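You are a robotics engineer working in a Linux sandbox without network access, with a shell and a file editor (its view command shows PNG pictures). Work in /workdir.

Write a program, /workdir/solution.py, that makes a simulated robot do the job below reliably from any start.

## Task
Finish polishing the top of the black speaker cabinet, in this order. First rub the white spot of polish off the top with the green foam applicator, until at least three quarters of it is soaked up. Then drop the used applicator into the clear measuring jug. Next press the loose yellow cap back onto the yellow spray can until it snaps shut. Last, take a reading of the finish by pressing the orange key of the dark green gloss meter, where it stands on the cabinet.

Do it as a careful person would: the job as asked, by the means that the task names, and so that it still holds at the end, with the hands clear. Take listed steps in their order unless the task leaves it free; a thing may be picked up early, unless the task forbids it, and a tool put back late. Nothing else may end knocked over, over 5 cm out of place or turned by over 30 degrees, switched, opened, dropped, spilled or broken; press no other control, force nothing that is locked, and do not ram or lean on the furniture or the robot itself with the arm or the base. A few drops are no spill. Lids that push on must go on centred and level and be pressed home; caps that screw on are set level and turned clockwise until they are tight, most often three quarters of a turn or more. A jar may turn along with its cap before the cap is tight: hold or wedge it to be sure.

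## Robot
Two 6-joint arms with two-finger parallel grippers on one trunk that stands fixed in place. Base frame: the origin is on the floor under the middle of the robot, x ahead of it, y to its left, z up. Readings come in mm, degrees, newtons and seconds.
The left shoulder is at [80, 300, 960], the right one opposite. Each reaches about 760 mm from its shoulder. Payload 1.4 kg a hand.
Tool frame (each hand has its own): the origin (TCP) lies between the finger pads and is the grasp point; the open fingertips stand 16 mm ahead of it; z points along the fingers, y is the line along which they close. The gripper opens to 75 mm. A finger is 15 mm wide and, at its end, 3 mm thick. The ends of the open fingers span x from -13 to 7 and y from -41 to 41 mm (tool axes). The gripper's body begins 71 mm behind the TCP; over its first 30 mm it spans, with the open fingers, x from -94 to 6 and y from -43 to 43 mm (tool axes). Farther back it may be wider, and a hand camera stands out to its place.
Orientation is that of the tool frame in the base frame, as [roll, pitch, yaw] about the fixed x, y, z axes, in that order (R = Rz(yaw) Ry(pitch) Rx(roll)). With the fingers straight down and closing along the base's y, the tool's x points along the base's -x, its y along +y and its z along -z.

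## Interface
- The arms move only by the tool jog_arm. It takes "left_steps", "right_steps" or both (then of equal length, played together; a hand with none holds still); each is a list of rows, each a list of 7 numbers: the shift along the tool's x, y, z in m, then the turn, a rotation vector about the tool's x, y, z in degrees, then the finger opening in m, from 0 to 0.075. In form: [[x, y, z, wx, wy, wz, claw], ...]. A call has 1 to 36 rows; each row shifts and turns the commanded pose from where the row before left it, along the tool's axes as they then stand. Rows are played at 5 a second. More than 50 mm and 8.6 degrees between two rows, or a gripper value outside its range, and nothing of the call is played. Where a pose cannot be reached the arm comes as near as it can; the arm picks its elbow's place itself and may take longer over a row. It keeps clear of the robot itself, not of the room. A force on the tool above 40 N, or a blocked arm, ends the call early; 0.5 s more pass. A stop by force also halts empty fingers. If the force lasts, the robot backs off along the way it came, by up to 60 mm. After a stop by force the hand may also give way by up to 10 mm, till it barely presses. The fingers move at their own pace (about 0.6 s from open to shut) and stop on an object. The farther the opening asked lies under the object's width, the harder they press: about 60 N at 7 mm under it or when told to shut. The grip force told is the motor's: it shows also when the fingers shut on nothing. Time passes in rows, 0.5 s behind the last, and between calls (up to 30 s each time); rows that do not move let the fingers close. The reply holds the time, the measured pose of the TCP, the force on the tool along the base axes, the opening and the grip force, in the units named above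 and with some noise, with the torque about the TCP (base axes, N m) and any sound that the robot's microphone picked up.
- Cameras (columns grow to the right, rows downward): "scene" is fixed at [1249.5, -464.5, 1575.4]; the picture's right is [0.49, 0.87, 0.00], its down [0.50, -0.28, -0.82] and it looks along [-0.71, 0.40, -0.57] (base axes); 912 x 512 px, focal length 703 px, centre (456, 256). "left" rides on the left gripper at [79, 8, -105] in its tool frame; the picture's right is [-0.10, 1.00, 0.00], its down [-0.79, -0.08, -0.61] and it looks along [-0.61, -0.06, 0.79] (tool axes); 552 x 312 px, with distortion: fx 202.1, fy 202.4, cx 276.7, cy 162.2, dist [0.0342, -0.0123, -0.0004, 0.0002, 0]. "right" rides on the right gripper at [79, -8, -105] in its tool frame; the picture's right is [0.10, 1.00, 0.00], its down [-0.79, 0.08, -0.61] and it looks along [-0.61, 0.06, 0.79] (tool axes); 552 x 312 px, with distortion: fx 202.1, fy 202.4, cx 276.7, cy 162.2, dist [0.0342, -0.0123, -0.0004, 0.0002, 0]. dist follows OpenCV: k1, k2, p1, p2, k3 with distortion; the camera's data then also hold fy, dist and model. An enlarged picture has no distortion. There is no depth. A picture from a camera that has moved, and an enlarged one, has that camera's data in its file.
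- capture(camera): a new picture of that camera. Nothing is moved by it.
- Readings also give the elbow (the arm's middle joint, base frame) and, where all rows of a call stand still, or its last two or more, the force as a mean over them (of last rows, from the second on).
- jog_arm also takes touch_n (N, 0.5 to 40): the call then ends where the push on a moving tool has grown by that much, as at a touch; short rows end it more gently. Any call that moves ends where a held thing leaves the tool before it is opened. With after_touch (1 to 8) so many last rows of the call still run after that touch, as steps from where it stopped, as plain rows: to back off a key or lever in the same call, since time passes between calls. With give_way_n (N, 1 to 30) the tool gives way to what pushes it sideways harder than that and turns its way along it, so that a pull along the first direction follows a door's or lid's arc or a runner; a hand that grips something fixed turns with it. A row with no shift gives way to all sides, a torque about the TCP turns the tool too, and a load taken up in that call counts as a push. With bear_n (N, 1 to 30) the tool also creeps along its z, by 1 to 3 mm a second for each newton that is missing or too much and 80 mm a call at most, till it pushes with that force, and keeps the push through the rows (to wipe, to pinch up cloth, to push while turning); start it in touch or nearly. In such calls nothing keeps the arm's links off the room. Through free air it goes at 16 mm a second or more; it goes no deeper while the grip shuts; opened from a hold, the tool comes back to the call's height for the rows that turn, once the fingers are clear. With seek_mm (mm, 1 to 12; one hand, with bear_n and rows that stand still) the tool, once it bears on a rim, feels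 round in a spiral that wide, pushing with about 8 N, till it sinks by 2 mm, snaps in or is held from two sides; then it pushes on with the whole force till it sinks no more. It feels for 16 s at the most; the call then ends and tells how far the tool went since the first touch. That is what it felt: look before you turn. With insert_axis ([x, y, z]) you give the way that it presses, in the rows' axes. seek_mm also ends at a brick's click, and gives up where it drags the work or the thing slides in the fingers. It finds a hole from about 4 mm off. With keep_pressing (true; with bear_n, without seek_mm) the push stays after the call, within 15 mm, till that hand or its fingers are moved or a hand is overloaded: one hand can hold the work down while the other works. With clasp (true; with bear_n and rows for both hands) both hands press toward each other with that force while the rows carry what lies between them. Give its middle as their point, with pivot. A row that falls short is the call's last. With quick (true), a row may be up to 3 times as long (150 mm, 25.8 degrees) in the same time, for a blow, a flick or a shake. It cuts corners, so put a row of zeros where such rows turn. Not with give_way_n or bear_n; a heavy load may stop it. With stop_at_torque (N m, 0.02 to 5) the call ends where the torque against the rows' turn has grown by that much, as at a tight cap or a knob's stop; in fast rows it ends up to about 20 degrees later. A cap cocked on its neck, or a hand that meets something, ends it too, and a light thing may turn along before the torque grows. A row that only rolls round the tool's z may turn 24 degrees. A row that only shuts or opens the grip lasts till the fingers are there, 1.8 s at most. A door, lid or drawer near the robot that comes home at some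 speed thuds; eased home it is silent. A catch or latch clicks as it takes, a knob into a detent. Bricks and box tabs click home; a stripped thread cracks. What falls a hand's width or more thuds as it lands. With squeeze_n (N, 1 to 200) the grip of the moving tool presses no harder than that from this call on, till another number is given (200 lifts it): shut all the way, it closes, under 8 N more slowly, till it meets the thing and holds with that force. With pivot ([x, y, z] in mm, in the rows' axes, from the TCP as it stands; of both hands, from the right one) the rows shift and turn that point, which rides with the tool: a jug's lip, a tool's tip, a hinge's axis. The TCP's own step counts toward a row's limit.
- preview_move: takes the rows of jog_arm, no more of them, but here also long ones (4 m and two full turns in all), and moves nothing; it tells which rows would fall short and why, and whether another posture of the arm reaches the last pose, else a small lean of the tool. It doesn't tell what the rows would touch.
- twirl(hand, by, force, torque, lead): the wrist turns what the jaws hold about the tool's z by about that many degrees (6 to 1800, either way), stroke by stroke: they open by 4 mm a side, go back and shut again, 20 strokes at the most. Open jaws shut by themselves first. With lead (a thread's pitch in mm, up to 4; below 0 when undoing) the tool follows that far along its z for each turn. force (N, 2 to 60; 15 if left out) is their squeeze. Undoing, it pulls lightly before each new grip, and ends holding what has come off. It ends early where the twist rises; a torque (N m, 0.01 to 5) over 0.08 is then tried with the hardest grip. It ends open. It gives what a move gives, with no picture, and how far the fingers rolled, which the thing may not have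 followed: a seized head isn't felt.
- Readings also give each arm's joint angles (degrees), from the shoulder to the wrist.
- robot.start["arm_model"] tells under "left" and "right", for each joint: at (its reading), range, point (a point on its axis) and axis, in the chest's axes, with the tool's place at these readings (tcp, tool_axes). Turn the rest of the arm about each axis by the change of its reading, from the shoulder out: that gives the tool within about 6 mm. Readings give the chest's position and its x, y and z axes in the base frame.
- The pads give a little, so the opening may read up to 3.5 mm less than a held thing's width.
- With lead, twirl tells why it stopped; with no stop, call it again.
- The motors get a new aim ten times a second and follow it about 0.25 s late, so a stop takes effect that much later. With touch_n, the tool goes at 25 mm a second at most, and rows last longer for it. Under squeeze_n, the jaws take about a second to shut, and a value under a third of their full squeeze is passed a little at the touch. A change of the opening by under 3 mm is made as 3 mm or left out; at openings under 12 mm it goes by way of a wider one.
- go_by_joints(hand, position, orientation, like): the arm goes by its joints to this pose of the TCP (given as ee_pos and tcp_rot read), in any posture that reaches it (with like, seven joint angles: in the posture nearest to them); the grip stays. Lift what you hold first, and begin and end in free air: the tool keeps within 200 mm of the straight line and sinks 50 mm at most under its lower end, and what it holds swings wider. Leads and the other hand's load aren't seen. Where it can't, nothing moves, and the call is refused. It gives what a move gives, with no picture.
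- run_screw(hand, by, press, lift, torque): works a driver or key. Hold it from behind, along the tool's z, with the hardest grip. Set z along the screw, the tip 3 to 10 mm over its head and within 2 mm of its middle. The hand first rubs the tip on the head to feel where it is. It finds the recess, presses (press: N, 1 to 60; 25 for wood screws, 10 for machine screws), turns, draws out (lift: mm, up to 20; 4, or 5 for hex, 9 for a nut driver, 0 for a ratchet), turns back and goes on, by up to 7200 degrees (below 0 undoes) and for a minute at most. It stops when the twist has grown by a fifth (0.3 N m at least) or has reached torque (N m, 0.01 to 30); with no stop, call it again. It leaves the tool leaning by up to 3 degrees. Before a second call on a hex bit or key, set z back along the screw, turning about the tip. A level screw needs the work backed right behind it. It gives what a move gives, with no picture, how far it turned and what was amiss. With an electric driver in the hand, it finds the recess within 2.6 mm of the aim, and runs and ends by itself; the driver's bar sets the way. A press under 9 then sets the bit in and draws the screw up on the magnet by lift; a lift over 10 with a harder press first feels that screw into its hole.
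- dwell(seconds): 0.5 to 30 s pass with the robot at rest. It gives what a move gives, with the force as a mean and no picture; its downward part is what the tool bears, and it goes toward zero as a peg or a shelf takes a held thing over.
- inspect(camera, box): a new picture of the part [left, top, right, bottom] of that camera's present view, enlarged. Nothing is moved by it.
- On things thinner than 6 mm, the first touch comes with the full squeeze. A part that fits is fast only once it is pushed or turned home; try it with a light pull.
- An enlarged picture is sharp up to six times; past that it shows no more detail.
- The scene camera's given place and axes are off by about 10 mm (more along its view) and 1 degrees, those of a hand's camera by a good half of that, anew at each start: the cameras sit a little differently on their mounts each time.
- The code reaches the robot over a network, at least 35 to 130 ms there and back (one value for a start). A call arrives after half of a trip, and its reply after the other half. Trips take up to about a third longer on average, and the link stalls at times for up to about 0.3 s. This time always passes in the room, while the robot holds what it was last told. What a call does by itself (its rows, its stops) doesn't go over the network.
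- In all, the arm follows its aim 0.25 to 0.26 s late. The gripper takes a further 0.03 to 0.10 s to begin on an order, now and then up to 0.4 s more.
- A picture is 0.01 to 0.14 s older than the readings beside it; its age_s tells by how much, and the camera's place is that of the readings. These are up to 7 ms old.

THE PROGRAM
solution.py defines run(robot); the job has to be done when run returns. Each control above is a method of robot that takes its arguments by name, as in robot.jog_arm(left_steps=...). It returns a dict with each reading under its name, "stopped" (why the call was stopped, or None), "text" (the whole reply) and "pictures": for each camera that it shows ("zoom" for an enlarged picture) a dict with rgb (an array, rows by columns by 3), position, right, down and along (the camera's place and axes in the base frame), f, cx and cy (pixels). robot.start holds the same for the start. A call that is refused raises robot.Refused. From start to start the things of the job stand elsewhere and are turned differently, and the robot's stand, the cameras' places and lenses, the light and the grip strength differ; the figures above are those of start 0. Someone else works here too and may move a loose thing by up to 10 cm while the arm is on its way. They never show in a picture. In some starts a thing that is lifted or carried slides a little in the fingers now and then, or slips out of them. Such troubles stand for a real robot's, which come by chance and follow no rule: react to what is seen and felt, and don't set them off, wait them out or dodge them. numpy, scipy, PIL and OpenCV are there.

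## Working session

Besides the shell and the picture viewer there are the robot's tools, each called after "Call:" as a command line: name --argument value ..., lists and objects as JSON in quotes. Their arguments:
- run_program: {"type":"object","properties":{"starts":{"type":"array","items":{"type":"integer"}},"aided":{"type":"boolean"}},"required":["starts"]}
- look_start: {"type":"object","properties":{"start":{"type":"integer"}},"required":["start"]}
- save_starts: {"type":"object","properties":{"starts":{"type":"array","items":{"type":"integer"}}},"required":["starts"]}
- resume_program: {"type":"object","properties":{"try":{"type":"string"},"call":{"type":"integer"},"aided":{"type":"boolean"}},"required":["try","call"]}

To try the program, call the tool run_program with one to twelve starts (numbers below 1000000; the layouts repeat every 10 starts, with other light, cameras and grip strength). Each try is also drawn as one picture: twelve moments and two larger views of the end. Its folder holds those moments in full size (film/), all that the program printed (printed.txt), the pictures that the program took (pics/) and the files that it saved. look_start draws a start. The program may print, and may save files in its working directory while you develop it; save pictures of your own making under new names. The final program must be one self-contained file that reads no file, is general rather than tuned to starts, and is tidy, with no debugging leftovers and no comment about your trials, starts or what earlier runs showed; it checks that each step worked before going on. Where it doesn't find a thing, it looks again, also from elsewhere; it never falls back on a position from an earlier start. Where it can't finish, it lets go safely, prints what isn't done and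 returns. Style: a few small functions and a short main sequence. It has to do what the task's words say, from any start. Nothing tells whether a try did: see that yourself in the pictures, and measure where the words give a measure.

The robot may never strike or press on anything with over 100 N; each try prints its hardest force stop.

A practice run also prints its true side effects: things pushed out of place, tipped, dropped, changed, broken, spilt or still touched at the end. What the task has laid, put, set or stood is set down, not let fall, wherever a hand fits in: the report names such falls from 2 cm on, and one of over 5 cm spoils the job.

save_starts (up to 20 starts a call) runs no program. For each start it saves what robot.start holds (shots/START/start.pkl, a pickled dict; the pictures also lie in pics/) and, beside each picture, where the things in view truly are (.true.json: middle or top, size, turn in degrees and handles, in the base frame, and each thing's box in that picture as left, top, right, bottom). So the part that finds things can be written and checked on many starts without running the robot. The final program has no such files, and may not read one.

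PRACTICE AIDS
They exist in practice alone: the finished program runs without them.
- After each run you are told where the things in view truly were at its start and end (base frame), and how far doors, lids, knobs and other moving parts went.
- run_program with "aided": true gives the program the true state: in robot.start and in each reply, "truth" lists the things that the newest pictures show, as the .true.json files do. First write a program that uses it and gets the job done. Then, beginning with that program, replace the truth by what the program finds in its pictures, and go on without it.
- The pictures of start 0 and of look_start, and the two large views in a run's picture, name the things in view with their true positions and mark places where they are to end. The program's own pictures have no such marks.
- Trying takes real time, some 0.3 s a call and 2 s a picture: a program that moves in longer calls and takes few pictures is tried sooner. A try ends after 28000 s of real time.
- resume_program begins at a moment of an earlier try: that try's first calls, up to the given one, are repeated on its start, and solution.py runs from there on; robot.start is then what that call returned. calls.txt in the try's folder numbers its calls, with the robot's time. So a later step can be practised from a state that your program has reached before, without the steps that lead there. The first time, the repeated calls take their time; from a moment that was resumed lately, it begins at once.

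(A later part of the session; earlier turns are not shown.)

View /workdir/dev/a.png

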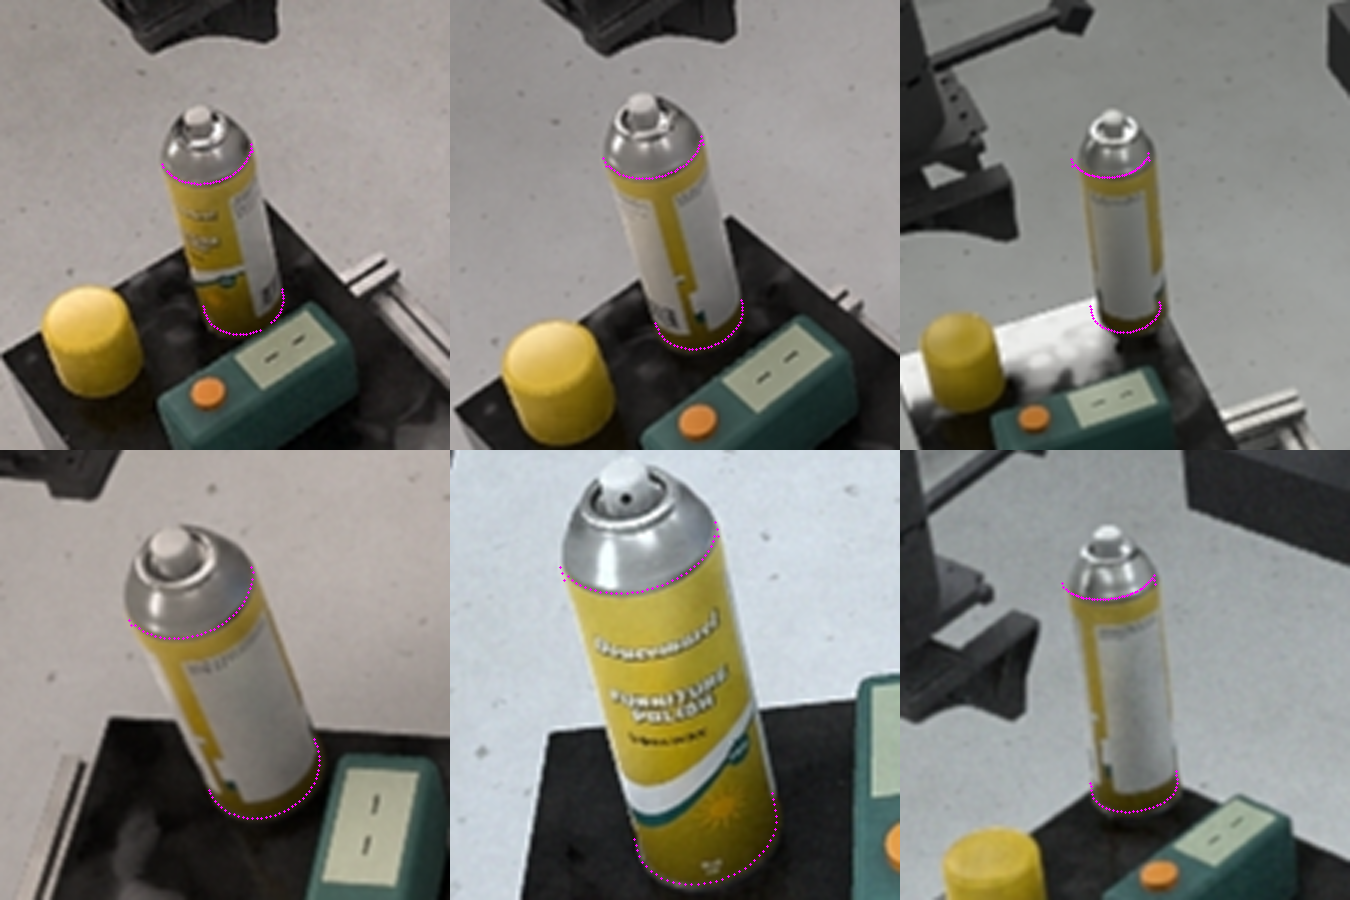

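```bash
cd /workdir && wc -l src/*.py && cat src/a_core.py
```

```text
  622 src/a_core.py
  129 src/b_find.py
  281 src/c_job.py
 1032 total
"""Wipe the polish off the cabinet, put the applicator in the jug, cap the can, take a gloss reading.

Lengths are in mm, angles in degrees, poses are 4 x 4 matrices. Cameras and arms are not quite where
they are said to be, so their errors are estimated along with the things' places, by fitting the
things' outlines to the pictures.
"""
from contextlib import contextmanager, suppress
from functools import cached_property
from itertools import product

import cv2
import numpy as np
from scipy import ndimage, signal
from scipy.spatial import ConvexHull
from scipy.spatial.transform import Rotation


class Failed(Exception):
    """A step cannot be finished."""


# ---------------------------------------------------------------- geometry

def frame(x=0.0, y=0.0, z=0.0, wx=0.0, wy=0.0, wz=0.0):
    """The pose with this shift and this rotation vector."""
    pose = np.eye(4)
    pose[:3, :3] = cv2.Rodrigues(np.radians([wx, wy, wz]))[0]
    pose[:3, 3] = x, y, z
    return pose


def between(a, b):
    """The shift and the rotation vector that lead from pose a to pose b, in a's axes."""
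    step = np.linalg.solve(a, b)
    return np.r_[step[:3, 3], Rotation.from_matrix(step[:3, :3]).as_rotvec(degrees=True)]


def placed(pose, points):
    return np.asarray(points) @ pose[:3, :3].T + pose[:3, 3]


def pointing(place, heading, tilt, roll=0.0):
    """A tool pose whose fingers point down, tilted outward along the heading."""
    return frame(*place, wz=heading) @ frame(wy=180 - tilt) @ frame(wz=roll)


def line(a, b, step, turn):
    """Poses from a (left out) straight to b, at most this step and this turn apart."""
    move = between(a, b)
    count = int(max(np.linalg.norm(move[:3]) / step, np.linalg.norm(move[3:]) / turn)) + 1
    return [a @ frame(*move * (i + 1) / count) for i in range(count)]


def divided(a, b, step):
    """The way from a to b as short steps, each in the axes that the one before leaves."""
    poses = line(a, b, step, 5)
    return list(map(between, [a] + poses, poses))


def turned(*profile, sides=48):
    """Corners of a round body, from its (radius, height) pairs."""
    angles = np.linspace(0, 2 * np.pi, sides, endpoint=False)
    return np.array([(r * np.cos(a), r * np.sin(a), z) for r, z in profile for a in angles])


def block(length, width, height, corner, edge):
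    """Corners of a box with rounded upright corners and bevelled edges."""
    points = turned((corner - edge, 0), (corner, edge), (corner, height - edge), (corner - edge, height), sides=16)
    points = placed(frame(wz=11.25), points)
    return points + np.sign(points) * [length / 2 - corner, width / 2 - corner, 0]


def box(xs, ys, zs):
    return np.array(list(product(xs, ys, zs)), float)


class Solid:
    """A convex body, for finding what it hides and what comes near it."""

    def __init__(self, corners):
        self.corners = np.asarray(corners, float)
        self.faces = np.unique(ConvexHull(self.corners).equations.round(3), axis=0)

    @cached_property
    def points(self):
        a, b = (self.corners[i] for i in np.triu_indices(len(self.corners)))
        cloud = np.vstack([self.corners] + [a + (b - a) * share for share in (0.25, 0.5, 0.75)])
        return cloud[np.unique(cloud // 14, axis=0, return_index=True)[1]]

    def heights(self, pose, points):
        return (points - pose[:3, 3]) @ (pose[:3, :3] @ self.faces[:, :3].T) + self.faces[:, 3]

    def distance(self, pose, points):
        return self.heights(pose, points).max(axis=-1)

    def hides(self, pose, eye, points, margin):
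        start, end = self.heights(pose, eye) - margin, self.heights(pose, points) - margin
        crossing = start / (start - end + 1e-9)
        enter = np.where(start > end, crossing, 0).max(axis=1)
        return enter < np.where(start > end, 1, crossing).min(axis=1).clip(max=1)


# ---------------------------------------------------------------- the things and the hand

CAP_HEIGHT, CAN_SHOULDER, CAP_SEAT, CAN_HEIGHT, KEY_HEIGHT, JUG_HEIGHT = 52, 162, 164, 195, 69, 146
OPEN = 75
FINGERTIP = np.array([(7, 0.3, 16), (7, 3.2, 16), (-4.4, 0.3, 16), (-30, 0.8, -12), (7, 6.5, -2)])
OUTLINES = {
    "applicator": ("green", block(95, 65, 32, 8, 2)),
    "meter": ("teal", block(120, 46, 62, 6, 3)),
    "key": ("orange", turned((10, 62), (10, KEY_HEIGHT - 1), (9, KEY_HEIGHT))),
    "can": ("yellow", turned((27.3, 4), (27.3, CAN_SHOULDER))),
    "cap": ("yellow", turned((28.2, 0), (28.2, CAP_HEIGHT - 2.5), (26, CAP_HEIGHT))),
    "fingertip a": ("dark", FINGERTIP + [0, OPEN / 2, 0]),
    "fingertip b": ("dark", (FINGERTIP + [0, OPEN / 2, 0]) * [1, -1, 1]),
}
THINGS, FINGERTIPS = ("applicator", "meter", "key", "can", "cap"), ("fingertip a", "fingertip b")
SOLIDS = {
    "applicator": Solid(box((-47, 47), (-32, 32), (0, 32))),
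    "meter": Solid(box((-60, 60), (-23, 23), (0, 62))),
    "key": Solid(turned((10, 62), (10, KEY_HEIGHT), sides=8)),
    "can": Solid(turned((29, 0), (29, CAN_SHOULDER + 5), (9, CAN_HEIGHT), sides=12)),
    "cap": Solid(turned((29, 0), (29, CAP_HEIGHT), sides=12)),
    "jug": Solid(turned((49, 0), (61, JUG_HEIGHT), sides=16)),
}
FINGER = np.vstack([box((-5, 7), (0, 3), (16,)), box((-48, 7), (0, 15), (-31,)), box((-48, 8), (0, 28), (-55,))])
FINGERS = [Solid(FINGER), Solid(FINGER * [1, -1, 1])]
CARRIAGE = box((-94, 8), (-10, 29), (-72, -48))
CARRIAGES = [Solid(CARRIAGE), Solid(CARRIAGE * [1, -1, 1])]
HAND_BODY = [Solid(box((-94, 6), (-45, 45), (-90, -65))), Solid(turned((32, -205), (32, -90), sides=8) - [44, 0, 0])]
CAMERA_STALK = Solid(np.vstack([box((68, 101), (-22, 22), (-132, -100)), box((-15,), (-8, 8), (-128, -114))]))
COLOURS = {  # hue from, hue to, least saturation, least brightness as a share of the room's grey
    "green": (92, 146, 0.18, 0.17), "teal": (148, 200, 0.18, 0.12),
    "yellow": (39, 66, 0.35, 0.31), "orange": (16, 38, 0.45, 0.45),
}


def hand_parts(opening):
    """The gripper's solids with their poses in the tool frame."""
    sliding = [(solid, frame(y=sign * opening / 2))
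               for pair in (FINGERS, CARRIAGES) for solid, sign in zip(pair, (1, -1))]
    return sliding + [(solid, frame()) for solid in HAND_BODY]


def outline(name, corners, pixels, eye, count=80):
    """Points on a convex thing's outline, in its own axes, and the outward normals in the picture."""
    def around(index, count):
        hull = index[cv2.convexHull(pixels[index].astype(np.float32), returnPoints=False).ravel()]
        ahead = np.roll(hull, -1)
        edge = pixels[ahead] - pixels[hull]
        length = np.linalg.norm(edge, axis=1) + 1e-9
        ends = np.cumsum(length)
        at = (np.arange(count) + 0.5) / count * ends[-1]
        i = np.searchsorted(ends, at)
        back = ((ends[i] - at) / length[i])[:, None]
        return corners[hull[i]] * back + corners[ahead[i]] * (1 - back), edge[i, ::-1] * [1, -1] / length[i, None]

    if name != "can":
        return around(np.arange(len(corners)), count)
    points, normals = around(np.arange(len(corners)), 2 * count)
    # Only the label's two ends are yellow all round, and the dome hides the far side of its upper edge.
    kept = (points[:, 2] < 12) | (abs(points[:, 2] - (CAN_SHOULDER - 6)) < 5)
    rim, rim_normals = around(np.flatnonzero(corners[:, 2] == CAN_SHOULDER), count)
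    near = rim[:, :2] @ eye[:2] > 9 * np.linalg.norm(eye[:2])
    return np.vstack([points[kept], rim[near]]), np.vstack([normals[kept], -rim_normals[near]])


# ---------------------------------------------------------------- pictures

def room_grey(rgb):
    """The colour that the room's light grey has in a camera."""
    pixels = rgb.reshape(-1, 3).astype(np.float32)
    bright = pixels.max(axis=1)
    grey = (bright - pixels.min(axis=1) < 0.16 * bright) & (bright > np.percentile(bright, 60)) & (bright < 250)
    return np.median(pixels[grey], axis=0)


def camera_pose(picture):
    pose = frame(*picture["position"])
    pose[:3, :3] = Rotation.from_matrix(np.column_stack([picture[k] for k in ("right", "down", "along")])).as_matrix()
    return pose


class View:
    """An undistorted picture, scaled so that the room's grey is 1."""

    def __init__(self, camera, picture, grey):
        self.camera = camera
        self.f, self.centre = picture["f"], np.array([picture["cx"], picture["cy"]])
        self.size = np.array(picture["rgb"].shape[1::-1])
        self.rgb = cv2.GaussianBlur(picture["rgb"].astype(np.float32), (0, 0), 0.7) / grey
        hue, saturation, value = cv2.split(cv2.cvtColor(self.rgb, cv2.COLOR_RGB2HSV))
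        self.masks = {name: (hue >= low) & (hue <= high) & (saturation > pale) & (value > dim)
                      for name, (low, high, pale, dim) in COLOURS.items()}
        self.masks["dark"] = (value < 0.5) & (saturation < 0.3)

    def project(self, eye, points):
        local = (points - eye[:3, 3]) @ eye[:3, :3]
        return local[..., :2] / np.maximum(local[..., 2:], 1) * self.f + self.centre

    def holds(self, pixels, border=3):
        return ((pixels > border) & (pixels < self.size - border)).all(axis=-1)

    def at(self, image, pixels):
        """The image's values at these pixels, blended between neighbours."""
        flat = (pixels - 0.5).astype(np.float32).reshape(-1, pixels.shape[-2], 2)
        values = cv2.remap(image.astype(np.float32), flat, None, cv2.INTER_LINEAR, borderMode=cv2.BORDER_REPLICATE)
        return values.reshape(pixels.shape[:-1] + image.shape[2:])

    def match(self, colour, pixels, band):
        """The share of an outline's points that have the colour on their inner side only."""
        inner, outer = (np.rint(pixels + sign * band - 0.5).clip(0, self.size - 1).astype(int) for sign in (-1, 1))
        inner, outer = (self.masks[colour][side[..., 1], side[..., 0]] for side in (inner, outer))
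        return (inner & ~outer & self.holds(pixels)).mean(axis=-1)

    def shifted(self, colour, pixels, normals, reach):
        """How far along each normal an outline lies when shifted as a whole; nan if it matches nowhere."""
        span = np.linspace(-reach, reach, 31)
        shifts = box(span, span, (0,))[:, :2]
        score = self.match(colour, pixels + shifts[:, None], normals * (1.5 + reach / 15))
        best = np.argmax(score - 0.15 * np.linalg.norm(shifts, axis=1) / reach)
        return normals @ shifts[best] + (0 if score[best] > 0.4 else np.nan)

    def edges(self, colour, pixels, normals, reach):
        """How far along each normal the colour ends, in pixels; nan where it doesn't within reach."""
        steps = np.arange(-int(reach.max()) - 5, int(reach.max()) + 6)
        rays = pixels[:, None] + normals[:, None] * steps[:, None]
        drop = ndimage.correlate1d(self.at(self.masks[colour], rays), np.array([1, 1, 1, 0, -1, -1, -1]) / 3)
        drop[abs(steps) > reach[:, None]] = 0
        best = np.argmax(drop - 0.25 * abs(steps) / reach[:, None], axis=1)
        change = np.gradient(self.at(self.rgb, rays), axis=1)
        weight = (change ** 2).sum(axis=2) * (abs(steps - steps[best, None]) <= 2) + 1e-12
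        return np.where(drop[np.arange(len(best)), best] > 0.6, weight @ steps / weight.sum(axis=1), np.nan)


# ---------------------------------------------------------------- the estimate

STANDING, NUDGED, IN_HAND = (40, 40, 0.3, 0.2, 0.2, 20), (2.5, 2.5, 0.1, 0.1, 0.1, 2), (3, 3, 3, 4, 4, 4)
SPREADS = {
    "scene camera": (8, 8, 12, 0.8, 0.8, 0.8), "top": (0.01, 0.01, 25, 0.01, 0.01, 0.01),
    **{side + part: spread for side in ("left", "right") for part, spread in (
        ("", (3, 3, 4, 0.5, 0.5, 0.5)), (" joints", (1, 1.8, 1.8, 2, 2, 2.2)), (" camera", (3, 3, 6, 0.4, 0.4, 0.4)))},
    **{name: STANDING for name in THINGS + ("jug",)},
}
ROW = {name: i for i, name in enumerate(SPREADS)}


class World:
    """A tree of poses. Each has a parent, a nominal pose in it and an estimated error of six numbers."""

    def __init__(self, robot):
        self.robot, self.heard = robot, ""
        self.errors = np.zeros((len(SPREADS), 6))
        self.covariance = np.diag(np.square(np.ravel(list(SPREADS.values()))))
        self.start = robot.start["pictures"]
        self.grey = {camera: room_grey(picture["rgb"]) for camera, picture in self.start.items()}
        self.nodes = {"scene camera": (None, camera_pose(self.start["scene"])), "top": (None, frame(z=750))}
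        self.arms = {side: Arm(self, side) for side in ("left", "right")}
        self.note(robot.start)
        for side in self.arms:
            self.nodes[side + " camera"] = side, np.linalg.solve(self.nodes[side][1], camera_pose(self.start[side]))

    def call(self, control, **arguments):
        try:
            reply = getattr(self.robot, control)(**arguments)
        except self.robot.Refused as refusal:
            raise Failed(f"{control} was refused ({refusal})") from refusal
        self.heard += "".join(row for row in reply["text"].splitlines() if row.startswith("heard"))
        return reply

    def note(self, reply):
        """Take in the arms' readings. The farther an arm went, the less its last correction counts."""
        for side, arm in self.arms.items():
            arm.read(reply)
            if side in self.nodes:
                move = between(self.nodes[side][1], arm.reading)
                way = np.linalg.norm(move[:3]) + 4 * np.linalg.norm(move[3:])
                self.loosen(side, np.sqrt(way / 200) * np.array([1.5, 1.5, 1.5, 0.35, 0.35, 0.35]))
            self.nodes[side] = None, arm.reading

    def loosen(self, name, spread):
        rows = np.arange(6) + 6 * ROW[name]
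        self.covariance[rows, rows] += np.square(spread)

    def put(self, name, pose, parent, spread):
        """Start a thing's estimate afresh, at this pose on the top or in a hand."""
        self.nodes[name] = parent, np.linalg.solve(self.pose(parent), pose)
        rows = np.arange(6) + 6 * ROW[name]
        self.errors[ROW[name]] = self.covariance[rows] = self.covariance[:, rows] = 0
        self.loosen(name, spread)

    def copy(self):
        return self.errors.copy(), self.covariance.copy(), dict(self.nodes)

    def restore(self, copy):
        self.errors, self.covariance, self.nodes = copy

    def pose(self, name, errors=None):
        errors = self.errors if errors is None else errors
        parent, nominal = self.nodes[name]
        if name in self.arms:
            return nominal @ frame(*errors[ROW[name]] + self.arms[name].jacobian @ errors[ROW[name + " joints"]])
        pose = nominal @ frame(*errors[ROW[name]])
        return pose if parent is None else self.pose(parent, errors) @ pose

    def place(self, name):
        return self.pose(name)[:3, 3]

    @property
    def top(self):
        return self.place("top")[2]

    def view(self, camera, points=None, margin=15):
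        """A new picture, enlarged on these points if there are any."""
        whole = View(camera, self.start[camera], self.grey[camera])
        low, high = np.zeros(2), whole.size
< truncated lines 322-353 >
...              np.linalg.solve(pose, eye)[:3, 3])
        shown = view.holds(view.project(eye, placed(pose, points)))
        if name in THINGS:
            shown &= ~self.hidden(view.camera, placed(pose, points), but=(name,))
        return points[shown], normals[shown], shown.mean()

    def fit(self, views, names):
        """Update the estimate from the outlines of these things, closing in on them step by step."""
        prior, stiffness = self.errors.ravel().copy(), np.linalg.inv(self.covariance)
        for narrowing in (1, 0.4, 0.25, 0.15, 0.07, 0):
            found = [self.compare(view, name, narrowing) for view in views for name in names]
            if not found:
                return
            slopes, gaps, noise, tolerance = (np.concatenate(part) for part in zip(*found))
            step = np.zeros(prior.size)
            for _ in range(6):
                weighted = slopes.T / (12 * noise ** 2) / (1 + ((gaps - slopes @ step) / tolerance) ** 2)
                step = np.linalg.solve(stiffness + weighted @ slopes,
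                                       weighted @ gaps - stiffness @ (self.errors.ravel() - prior))
            self.errors += step.reshape(-1, 6)
        self.covariance = np.linalg.inv(stiffness + weighted @ slopes)

    def compare(self, view, name, narrowing):
        """The gaps between an outline and the picture's edges, and how they change with the errors."""
        node, camera = name if name in THINGS else view.camera, view.camera + " camera"
        points, normals, share = self.marks(view, name, self.pose(node))
        slopes = np.zeros((len(points), self.errors.size))
        if share < 0.1:
            return slopes[:0], np.zeros(0), np.zeros(0), np.zeros(0)

        def pixels(errors):
            return view.project(self.pose(camera, errors), placed(self.pose(node, errors), points))

        now = pixels(self.errors)
        for row, column in product(self.chain(node) | self.chain(camera), range(6)):
            errors = self.errors.copy()
            errors[row, column] += 0.01
            slopes[:, 6 * row + column] = ((pixels(errors) - now) * normals).sum(axis=1) / 0.01
        scale = view.f / np.linalg.norm(placed(self.pose(node), points) - self.place(camera), axis=1)
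        noise = 0.3 + 0.25 * scale
        spread = np.sqrt(((slopes @ self.covariance) * slopes).sum(axis=1))
        reach = np.maximum(np.minimum(3 * spread, 40 * scale + 15) * narrowing, 2 + scale)
        if narrowing == 1:
            gaps = view.shifted(OUTLINES[name][0], now, normals, reach.max())
        else:
            gaps = view.edges(OUTLINES[name][0], now, normals, reach)
        met = ~np.isnan(gaps)
        return slopes[met], gaps[met], noise[met], np.maximum(reach / 3, 1.5 * noise)[met]

    def chain(self, name):
        """The rows of the errors that a pose depends on."""
        if name is None:
            return set()
        return {ROW[name], ROW.get(name + " joints", ROW[name])} | self.chain(self.nodes[name][0])

    def support(self, view, name):
        """The share of a thing's outline that should show in the view, and the share that is found there."""
        pose = self.pose(name if name in THINGS else view.camera)
        points, normals, share = self.marks(view, name, pose)
        if share < 0.1:
            return 0, 0
        eye, points = self.pose(view.camera + " camera"), placed(pose, points)
        reach = 1.5 + 1.5 * view.f / np.linalg.norm(points - eye[:3, 3], axis=1)
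        gaps = view.edges(OUTLINES[name][0], view.project(eye, points), normals, reach)
        return share, share * np.mean(~np.isnan(gaps))

    def search(self, view, name):
        """The best match for a thing standing anywhere: the share of its outline found, and its pose."""
        colour, corners = OUTLINES[name]
        level = self.place(name)[2] if name in self.nodes else self.top
        eye, mask = self.pose(view.camera + " camera"), view.masks[colour]
        rows, columns = np.nonzero(cv2.erode(mask.astype(np.uint8), np.ones((3, 3))))
        rays = np.c_[(np.c_[columns, rows] - view.centre) / view.f, np.ones(len(rows))] @ eye[:3, :3].T
        depth = (level + corners[:, 2].mean() - eye[2, 3]) / np.minimum(rays[:, 2], -1e-3)
        feet = eye[:2, 3] + rays[:, :2] * depth[:, None]
        cells, counts = np.unique(feet[(feet[:, 0] > 150) & (np.hypot(*feet.T) < 1000)] // 48, axis=0, return_counts=True)
        shifts = box(np.arange(-24, 24, 3), np.arange(-24, 24, 3), (0,))
        others = [self.place(other) for other in (["meter"] if name == "key" else set(THINGS) - {name, "key"})
                  if other in self.nodes and self.nodes[other][0] == "top"]
        best = 0, None
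        for cell, yaw in product(cells[np.argsort(-counts)[:14]], range(-90, 90, 6 if colour in ("green", "teal") else 180)):
            pose = frame(*(cell + 0.5) * 48, level, wz=yaw)
            points, normals = outline(name, corners, view.project(eye, placed(pose, corners)),
                                      np.linalg.solve(pose, eye)[:3, 3], 40)
            pixels = view.project(eye, placed(pose, points) + shifts[:, None])
            band = normals * (1 + 2.5 * view.f / np.linalg.norm(pose[:3, 3] - eye[:3, 3]))
            score = view.match(colour, pixels, band)
            for other in others:
                score[(np.linalg.norm(pose[:3, 3] + shifts - other, axis=1) < 45) != (name == "key")] = 0
            if score.max() > best[0]:
                score[self.hidden(view.camera, placed(pose, corners.mean(axis=0)) + shifts, but=(name,))] = 0
            if score.max() > best[0]:
                best = score.max(), frame(*shifts[score.argmax()]) @ pose
        return best


# ---------------------------------------------------------------- the arms

FRICTION = np.array([0.15, 0.45, 0.4, 0.18, 0.2, 0.15])  # how far each joint trails its command
STIFFNESS = np.array([85, 85, 85, 12, 12, 12]) * 1000 * np.radians(1) ** 2  # N m per radian, in N mm per square degree


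def joint_turn(jacobian, step):
    """The joints' turns that make this step of the tool."""
    return np.linalg.solve(jacobian.T @ jacobian + 0.005 * np.eye(6), jacobian.T @ step)


class Arm:
    def __init__(self, world, side):
        self.world, self.side = world, side
        model, moving = world.robot.start["arm_model"][side], [0, 1, 3, 4, 5, 6]
        chest = np.array(world.robot.start["chest position"])
        self.home, self.limits, axes, pivots = (np.array(model[k])[moving] for k in ("at", "range", "axis", "point"))
        self.axes, self.pivots = axes / np.linalg.norm(axes, axis=1, keepdims=True), pivots + chest
        self.tool = frame(*model["tcp"] + chest)
        self.tool[:3, :3] = Rotation.from_matrix(np.transpose(model["tool_axes"])).as_matrix()
        self.grip, self.lag, self.taken_from = OPEN, np.zeros(6), None

    def read(self, reply):
        self.reading = frame(*reply[self.side + "_ee_pos"])
        self.reading[:3, :3] = Rotation.from_euler("xyz", reply[self.side + "_tcp_rot"], degrees=True).as_matrix()
        self.joints = np.delete(reply[self.side + "_joint angles"], 2)
        self.opening, self.force = reply[self.side + "_gripper_width"], np.array(reply[self.side + "_wrist_force"])
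        self.jacobian = self.forward(self.joints)[1]

    @property
    def pose(self):
        return self.world.pose(self.side)

    @property
    def load(self):
        """The name of the thing in the hand, if there is one."""
        return next((name for name, (parent, _) in self.world.nodes.items() if parent == self.side and name in THINGS), None)

    def forward(self, joints):
        """The tool's pose, its change with each joint in its own axes, and the joints' places."""
        link, axes, pivots = np.eye(4), [], []
        for axis, pivot, angle in zip(self.axes, self.pivots, joints - self.home):
            axes.append(link[:3, :3] @ axis)
            pivots.append(placed(link, pivot))
            turn = frame(*pivot, *axis * angle)
            turn[:3, 3] -= turn[:3, :3] @ pivot
            link = link @ turn
        tool, axes, pivots = link @ self.tool, np.array(axes), np.array(pivots)
        swing = np.radians(np.cross(axes, tool[:3, 3] - pivots))
        return tool, np.hstack([swing @ tool[:3, :3], axes @ tool[:3, :3]]).T, pivots

    def solve(self, goal, joints):
        """The joint angles that reach the goal with some reserve, and the joints' places; else None."""
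        weights = np.array([1, 1, 1, 4, 4, 4])
        low, high = self.limits[:, 0] + [4, 4, 24, 4, 4, 4], self.limits[:, 1] - 4
        for _ in range(12):
            tool, jacobian, pivots = self.forward(joints)
            miss, jacobian = between(tool, goal) * weights, jacobian * weights[:, None]
            if np.linalg.norm(miss) < 1.5:
                return joints, pivots
            step = joint_turn(jacobian, miss)
            joints = np.clip(joints + step / max(1, abs(step).max() / 30), low, high)
        return None

    def as_read(self, goal):
        """What the readings will say when the tool truly is at the goal."""
        joints, _ = self.solve(goal, self.joints) or (self.joints, None)
        errors = self.world.errors
        error = errors[ROW[self.side]] + self.forward(joints)[1] @ errors[ROW[self.side + " joints"]]
        return goal @ np.linalg.inv(frame(*error))

    def room(self, way, touching=(), opening=None, loaded=True, enough=-np.inf):
        """The least distance between arm and things along these poses; very low where one is out of reach."""
        world, joints, least = self.world, self.joints, 30
        parts = hand_parts(self.opening if opening is None else opening) + [(CAMERA_STALK, frame())]
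        if loaded and self.load:
            parts.append((SOLIDS[self.load], np.linalg.solve(self.pose, world.pose(self.load))))
        hand = np.vstack([placed(pose, solid.points) for solid, pose in parts])
        things = [(SOLIDS[name], world.pose(name)) for name in SOLIDS
                  if name in world.nodes and name not in (*touching, self.load)]
        for pose in way[:1] + [pose for a, b in zip(way, way[1:]) for pose in line(a, b, 18, 8)]:
            solution = self.solve(pose, joints)
            if solution is None:
                return -100
            joints, pivots = solution
            points, links = placed(pose, hand), np.linspace(pivots[2], pivots[3], 7)
            least = min([least] + [solid.distance(at, points).min() for solid, at in things]
                        + [solid.distance(at, links).min() - 45 for solid, at in things])
            if "top" not in touching:
                least = min(least, points[:, 2].min() - world.top)
            if least <= enough:
                break
        return least

    def send(self, steps, **options):
        """Shift and turn the commanded pose by these steps, in the tool's axes."""
        rows = [[*(step[:3] / 1000).tolist(), *step[3:].tolist(), self.grip / 1000] for step in steps]
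        for first in range(0, len(rows), 36):
            reply = self.world.call("jog_arm", **{self.side + "_steps": rows[first:first + 36]}, **options)
            self.world.note(reply)
            if reply["stopped"]:
                raise Failed(f"the {self.side} arm was stopped ({reply['stopped']})")

    def play(self, poses):
        """Run through these poses. A joint that reverses is sent farther by as much as it trails."""
        poses, steps, joints = [self.as_read(pose) for pose in poses], [], self.joints
        for a, b in zip([self.reading] + poses, poses):
            for step in divided(a, b, 20):
                jacobian = self.forward(joints)[1]
                turn = joint_turn(jacobian, step)
                lag = np.where(abs(turn) > 0.25, np.sign(turn) * FRICTION, self.lag)
                steps.append(step + jacobian @ (lag - self.lag))
                joints, self.lag = joints + turn, lag
        self.send(steps)

    def settle(self, goal, within=1.3):
        """Go straight to the goal and work off what friction leaves of the way."""
        self.play(line(self.pose, goal, 10, 3))
        for _ in range(8):
            miss, before = between(self.pose, goal), self.reading
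            if np.linalg.norm(miss) < within:
                break
            step = 0.65 * miss / max(1, np.linalg.norm(miss) / 12)
            self.send([step])
            unmade = joint_turn(self.jacobian, step - between(before, self.reading))
            self.lag = np.clip(self.lag + unmade, -1.5 * FRICTION, 1.5 * FRICTION)

    def set_grip(self, opening, **options):
        self.grip = opening
        self.send(np.zeros((2, 6)), **options)

    @contextmanager
    def pressing(self, forces, enough):
        """Push straight down with each of these forces in turn, till it is enough, and ease off afterwards.

        The joints are springs, so the command leads by what they yield; the tool's place and attitude are held.
        """
        start, aim, borne = self.pose, self.reading, 0
        for force in forces:
            down = np.r_[-self.pose[2, :3], 0, 0, 0]
            miss = between(self.pose, start)
            step = 0.6 * (miss - down * (down @ miss)).clip(-4, 4)
            step += self.jacobian @ (self.jacobian.T @ down / STIFFNESS) * (force - borne)
            self.send([step / 2] * 2)
            aim, borne = aim @ frame(*step), force
            if enough():
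                break
        lead = between(self.reading, aim)
        yield
        self.send(divided(frame(*lead), frame(), 12))

    def travel(self, goal):
        """Go to the goal by a way that keeps clear of everything, and with a load keeps over the cabinet."""
        def lifted(pose, up, back):
            inward = self.pivots[0, :2] - pose[:2, 3]
            return [frame(*inward / np.linalg.norm(inward) * back, up) @ pose] if up or back else []

        def length(way):
            return sum(np.linalg.norm(a[:3, 3] - b[:3, 3]) for a, b in zip(way, way[1:]))

        start = self.pose
        rise = goal[2, 3] - start[2, 3]
        ways = []
        for backs in ((0,), (60, 130)) if self.load else ((0, 60, 130),):
            leaving, arriving = ([*product({0, 40, 80, 140, 200, max(level, 0), max(level + 30, 0)}, {0, *backs})]
                                 for level in (rise, -rise))
            ways += sorted(([start] + lifted(start, *a) + lifted(goal, *b) + [goal] for a, b in product(leaving, arriving)), key=length)
        wanted = min(22, self.room([start]) - 2, self.room([goal]) - 2)
        best, most = None, min(3, wanted - 3)
        for way in ways:
            room = self.room(way, enough=most)
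            if room > most:
                best, most = way, room
            if best and most >= wanted:
                break
        if best is None:
            raise Failed(f"the {self.side} arm finds no clear way")
        for pose in best[1:]:
            self.play(line(self.pose, pose, 60, 15))
```

```bash
cd /workdir && cat src/b_find.py
```

```text
# ---------------------------------------------------------------- finding things

def map_grid(middle, half, pitch):
    xs, ys = (np.arange(m - h, m + h, pitch) for m, h in zip(middle, half))
    return np.dstack(np.meshgrid(xs, ys, indexing="ij"))


WORK_AREA = map_grid((550, 100), (300, 600), 1.5)


def level_map(world, view, grid, height):
    """The view as a map of the level plane at this height over the top, and where that map is valid."""
    points = np.dstack([grid, np.full(grid.shape[:2], world.top + height)])
    pixels, coarse = view.project(world.pose(view.camera + " camera"), points), points[::4, ::4]
    hidden = world.hidden(view.camera, coarse.reshape(-1, 3)).reshape(coarse.shape[:2])
    hidden = cv2.resize(hidden.astype(np.float32), grid.shape[1::-1]) > 0
    return view.at(view.rgb, pixels), view.holds(pixels) & ~hidden


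def ring_match(rgb, valid, radius):
    """For each pixel, how well the edges around it follow a circle of this radius."""
    slope = cv2.Sobel(rgb, -1, 1, 0) / 8 + 1j * cv2.Sobel(rgb, -1, 0, 1) / 8
    grain, energy = (ndimage.gaussian_filter(part.sum(axis=2), 0.7) for part in (slope ** 2, abs(slope) ** 2))
    span = np.arange(-int(radius) - 4, int(radius) + 5)
    offset = span + 1j * span[:, None]
    ring = np.exp(-(abs(offset) - radius) ** 2 / 2)
    kernel = ring / ring.sum() * np.exp(-2j * np.angle(offset))
    return signal.fftconvolve(valid * grain / (energy + 0.012 ** 2), kernel, mode="same").real


def locate_jug(world, views):
    """The clear jug shows as two rings, its rim over its foot. Says whether it was seen."""
    known = "jug" in world.nodes
    grid = map_grid(world.place("jug"), (190, 190), 1.5) if known else WORK_AREA
    scores = [sum(weight * ring_match(*level_map(world, view, grid, height), radius / 1.5)
                  for radius, height, weight in ((59, JUG_HEIGHT - 1, 0.65), (47.5, 3, 0.35))) for view in views]
    scores = [ndimage.gaussian_filter(ndimage.maximum_filter(score, 3), 1) for score in scores]
    total = sum(score.clip(0) ** 2 for score in scores)
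    if known:
        total[np.linalg.norm(grid - world.place("jug")[:2], axis=2) < 8] *= 1.4
    best = np.unravel_index(total.argmax(), total.shape)
    seen = max(score[best] for score in scores) > 0.33
    if seen:
        world.put("jug", frame(*grid[best], world.top), "top", NUDGED)
    return seen


def green_in_jug(world, views):
    """How large a patch of the jug's inside has a green tint, in the view where it is least, in square mm."""
    grid = map_grid(world.place("jug"), (42, 42), 1.5)
    maps = [level_map(world, view, grid, 55) for view in views]
    return min((np.sum(valid & (rgb[..., 1] - rgb[..., ::2].max(axis=2) > 0.015)) * 1.5 ** 2
                for rgb, valid in maps if valid.mean() > 0.8), default=0)


def white_on_top(world, views, grid, witnesses):
    """The least whiteness of each place that enough views show. Glare shifts with the viewpoint, polish doesn't."""
    maps = np.array([np.where(valid, rgb.min(axis=2), np.inf) for rgb, valid in
                     (level_map(world, view, grid, 0.5) for view in views)])
    return np.where(np.isfinite(maps).sum(axis=0) >= witnesses, maps.min(axis=0), np.nan)


def locate_spot(world, views):
    """The places that the white spot covers, or None. It lies among the things, with dark top all round."""
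    white = white_on_top(world, views, WORK_AREA, 2)
    among = cv2.convexHull(world.corners(*SOLIDS)[:, :2].astype(np.float32))
    labels, _ = ndimage.label(ndimage.binary_opening(white > 0.55, iterations=2))
    best, most = None, 0.3
    for label in np.flatnonzero(abs(np.bincount(labels.ravel()) * 1.5 ** 2 - 2000) < 1650):
        spot = labels == label
        away = ndimage.distance_transform_edt(~spot)
        contrast = np.median(white[spot]) - np.percentile(np.nan_to_num(white[(away > 3) & (away < 7)], nan=0.4), 85)
        outside = -cv2.pointPolygonTest(among, WORK_AREA[spot].mean(axis=0).tolist(), True)
        if contrast > most and outside < 60 and np.ptp(WORK_AREA[spot], axis=0).max() < 80:
            best, most = WORK_AREA[spot], contrast
    return best


def polish_left(world, spot):
    """The share of the spot that is still white or cannot be seen, counting smears beside it too."""
    grid = map_grid(spot.mean(axis=0), (36, 36), 1.5)
    corners = np.c_[grid[::47, ::47].reshape(-1, 2), np.full(4, world.top)]
    white = white_on_top(world, [world.view(camera, corners) for camera in ("scene", *world.arms)], grid, 1)
    inside = np.linalg.norm(grid[:, :, None] - spot, axis=-1).min(axis=-1) < 1.5
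    return (np.sum(white > 0.4) + np.isnan(white[inside]).sum()) / len(spot)


def agreement(world, views, name):
    """How much of a thing's outline is found, of what the views should show; nan if they show too little."""
    share, found = np.sum([world.support(view, name) for view in views], axis=0)
    return found / share if share > 0.25 else np.nan


def locate(world, views):
    """Update all estimates, searching for whatever isn't where it was. Returns the things seen."""
    loose = [name for name in THINGS if name not in world.nodes or world.nodes[name][0] not in SOLIDS]
    known, before = [name for name in loose if name in world.nodes], world.copy()
    world.fit(views, known)
    doubted = {name: agreement(world, views, name) if name in known else 0 for name in loose}
    doubted = {name: agreed for name, agreed in doubted.items() if agreed < 0.6}
    if doubted:
        world.restore(before)
        world.fit(views, [name for name in known if name not in doubted])
    for name, agreed in doubted.items():
        before = world.copy()
        if name in known and world.nodes[name][0] != "top":
            world.loosen(name, (10, 10, 10, 12, 12, 12))
        else:
            score, pose = max((world.search(view, name) for view in views), key=lambda found: found[0])
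            if score > 0.4:
                world.put(name, pose, "top", STANDING)
        if name in world.nodes:
            world.fit(views, [name])
            if not agreement(world, views, name) > max(0.5, agreed - 0.05):
                world.restore(before)
    seen = {name for name in loose if name in world.nodes and agreement(world, views, name) > 0.5}
    return seen | {"jug"} if locate_jug(world, views) else seen


def look(world, *cameras, close=()):
    """Update the estimates from new pictures, with enlarged ones of the things named in close."""
    close = [name for name in close if name in world.nodes]
    for name in close:
        world.loosen(name, NUDGED if world.nodes[name][0] == "top" else IN_HAND)
    views = [world.view("scene", world.corners(*SOLIDS), 90)] + [world.view(camera) for camera in cameras]
    views += [world.view(camera, world.corners(*close)) for camera in ("scene", *cameras) if close]
    return locate(world, views), views
```

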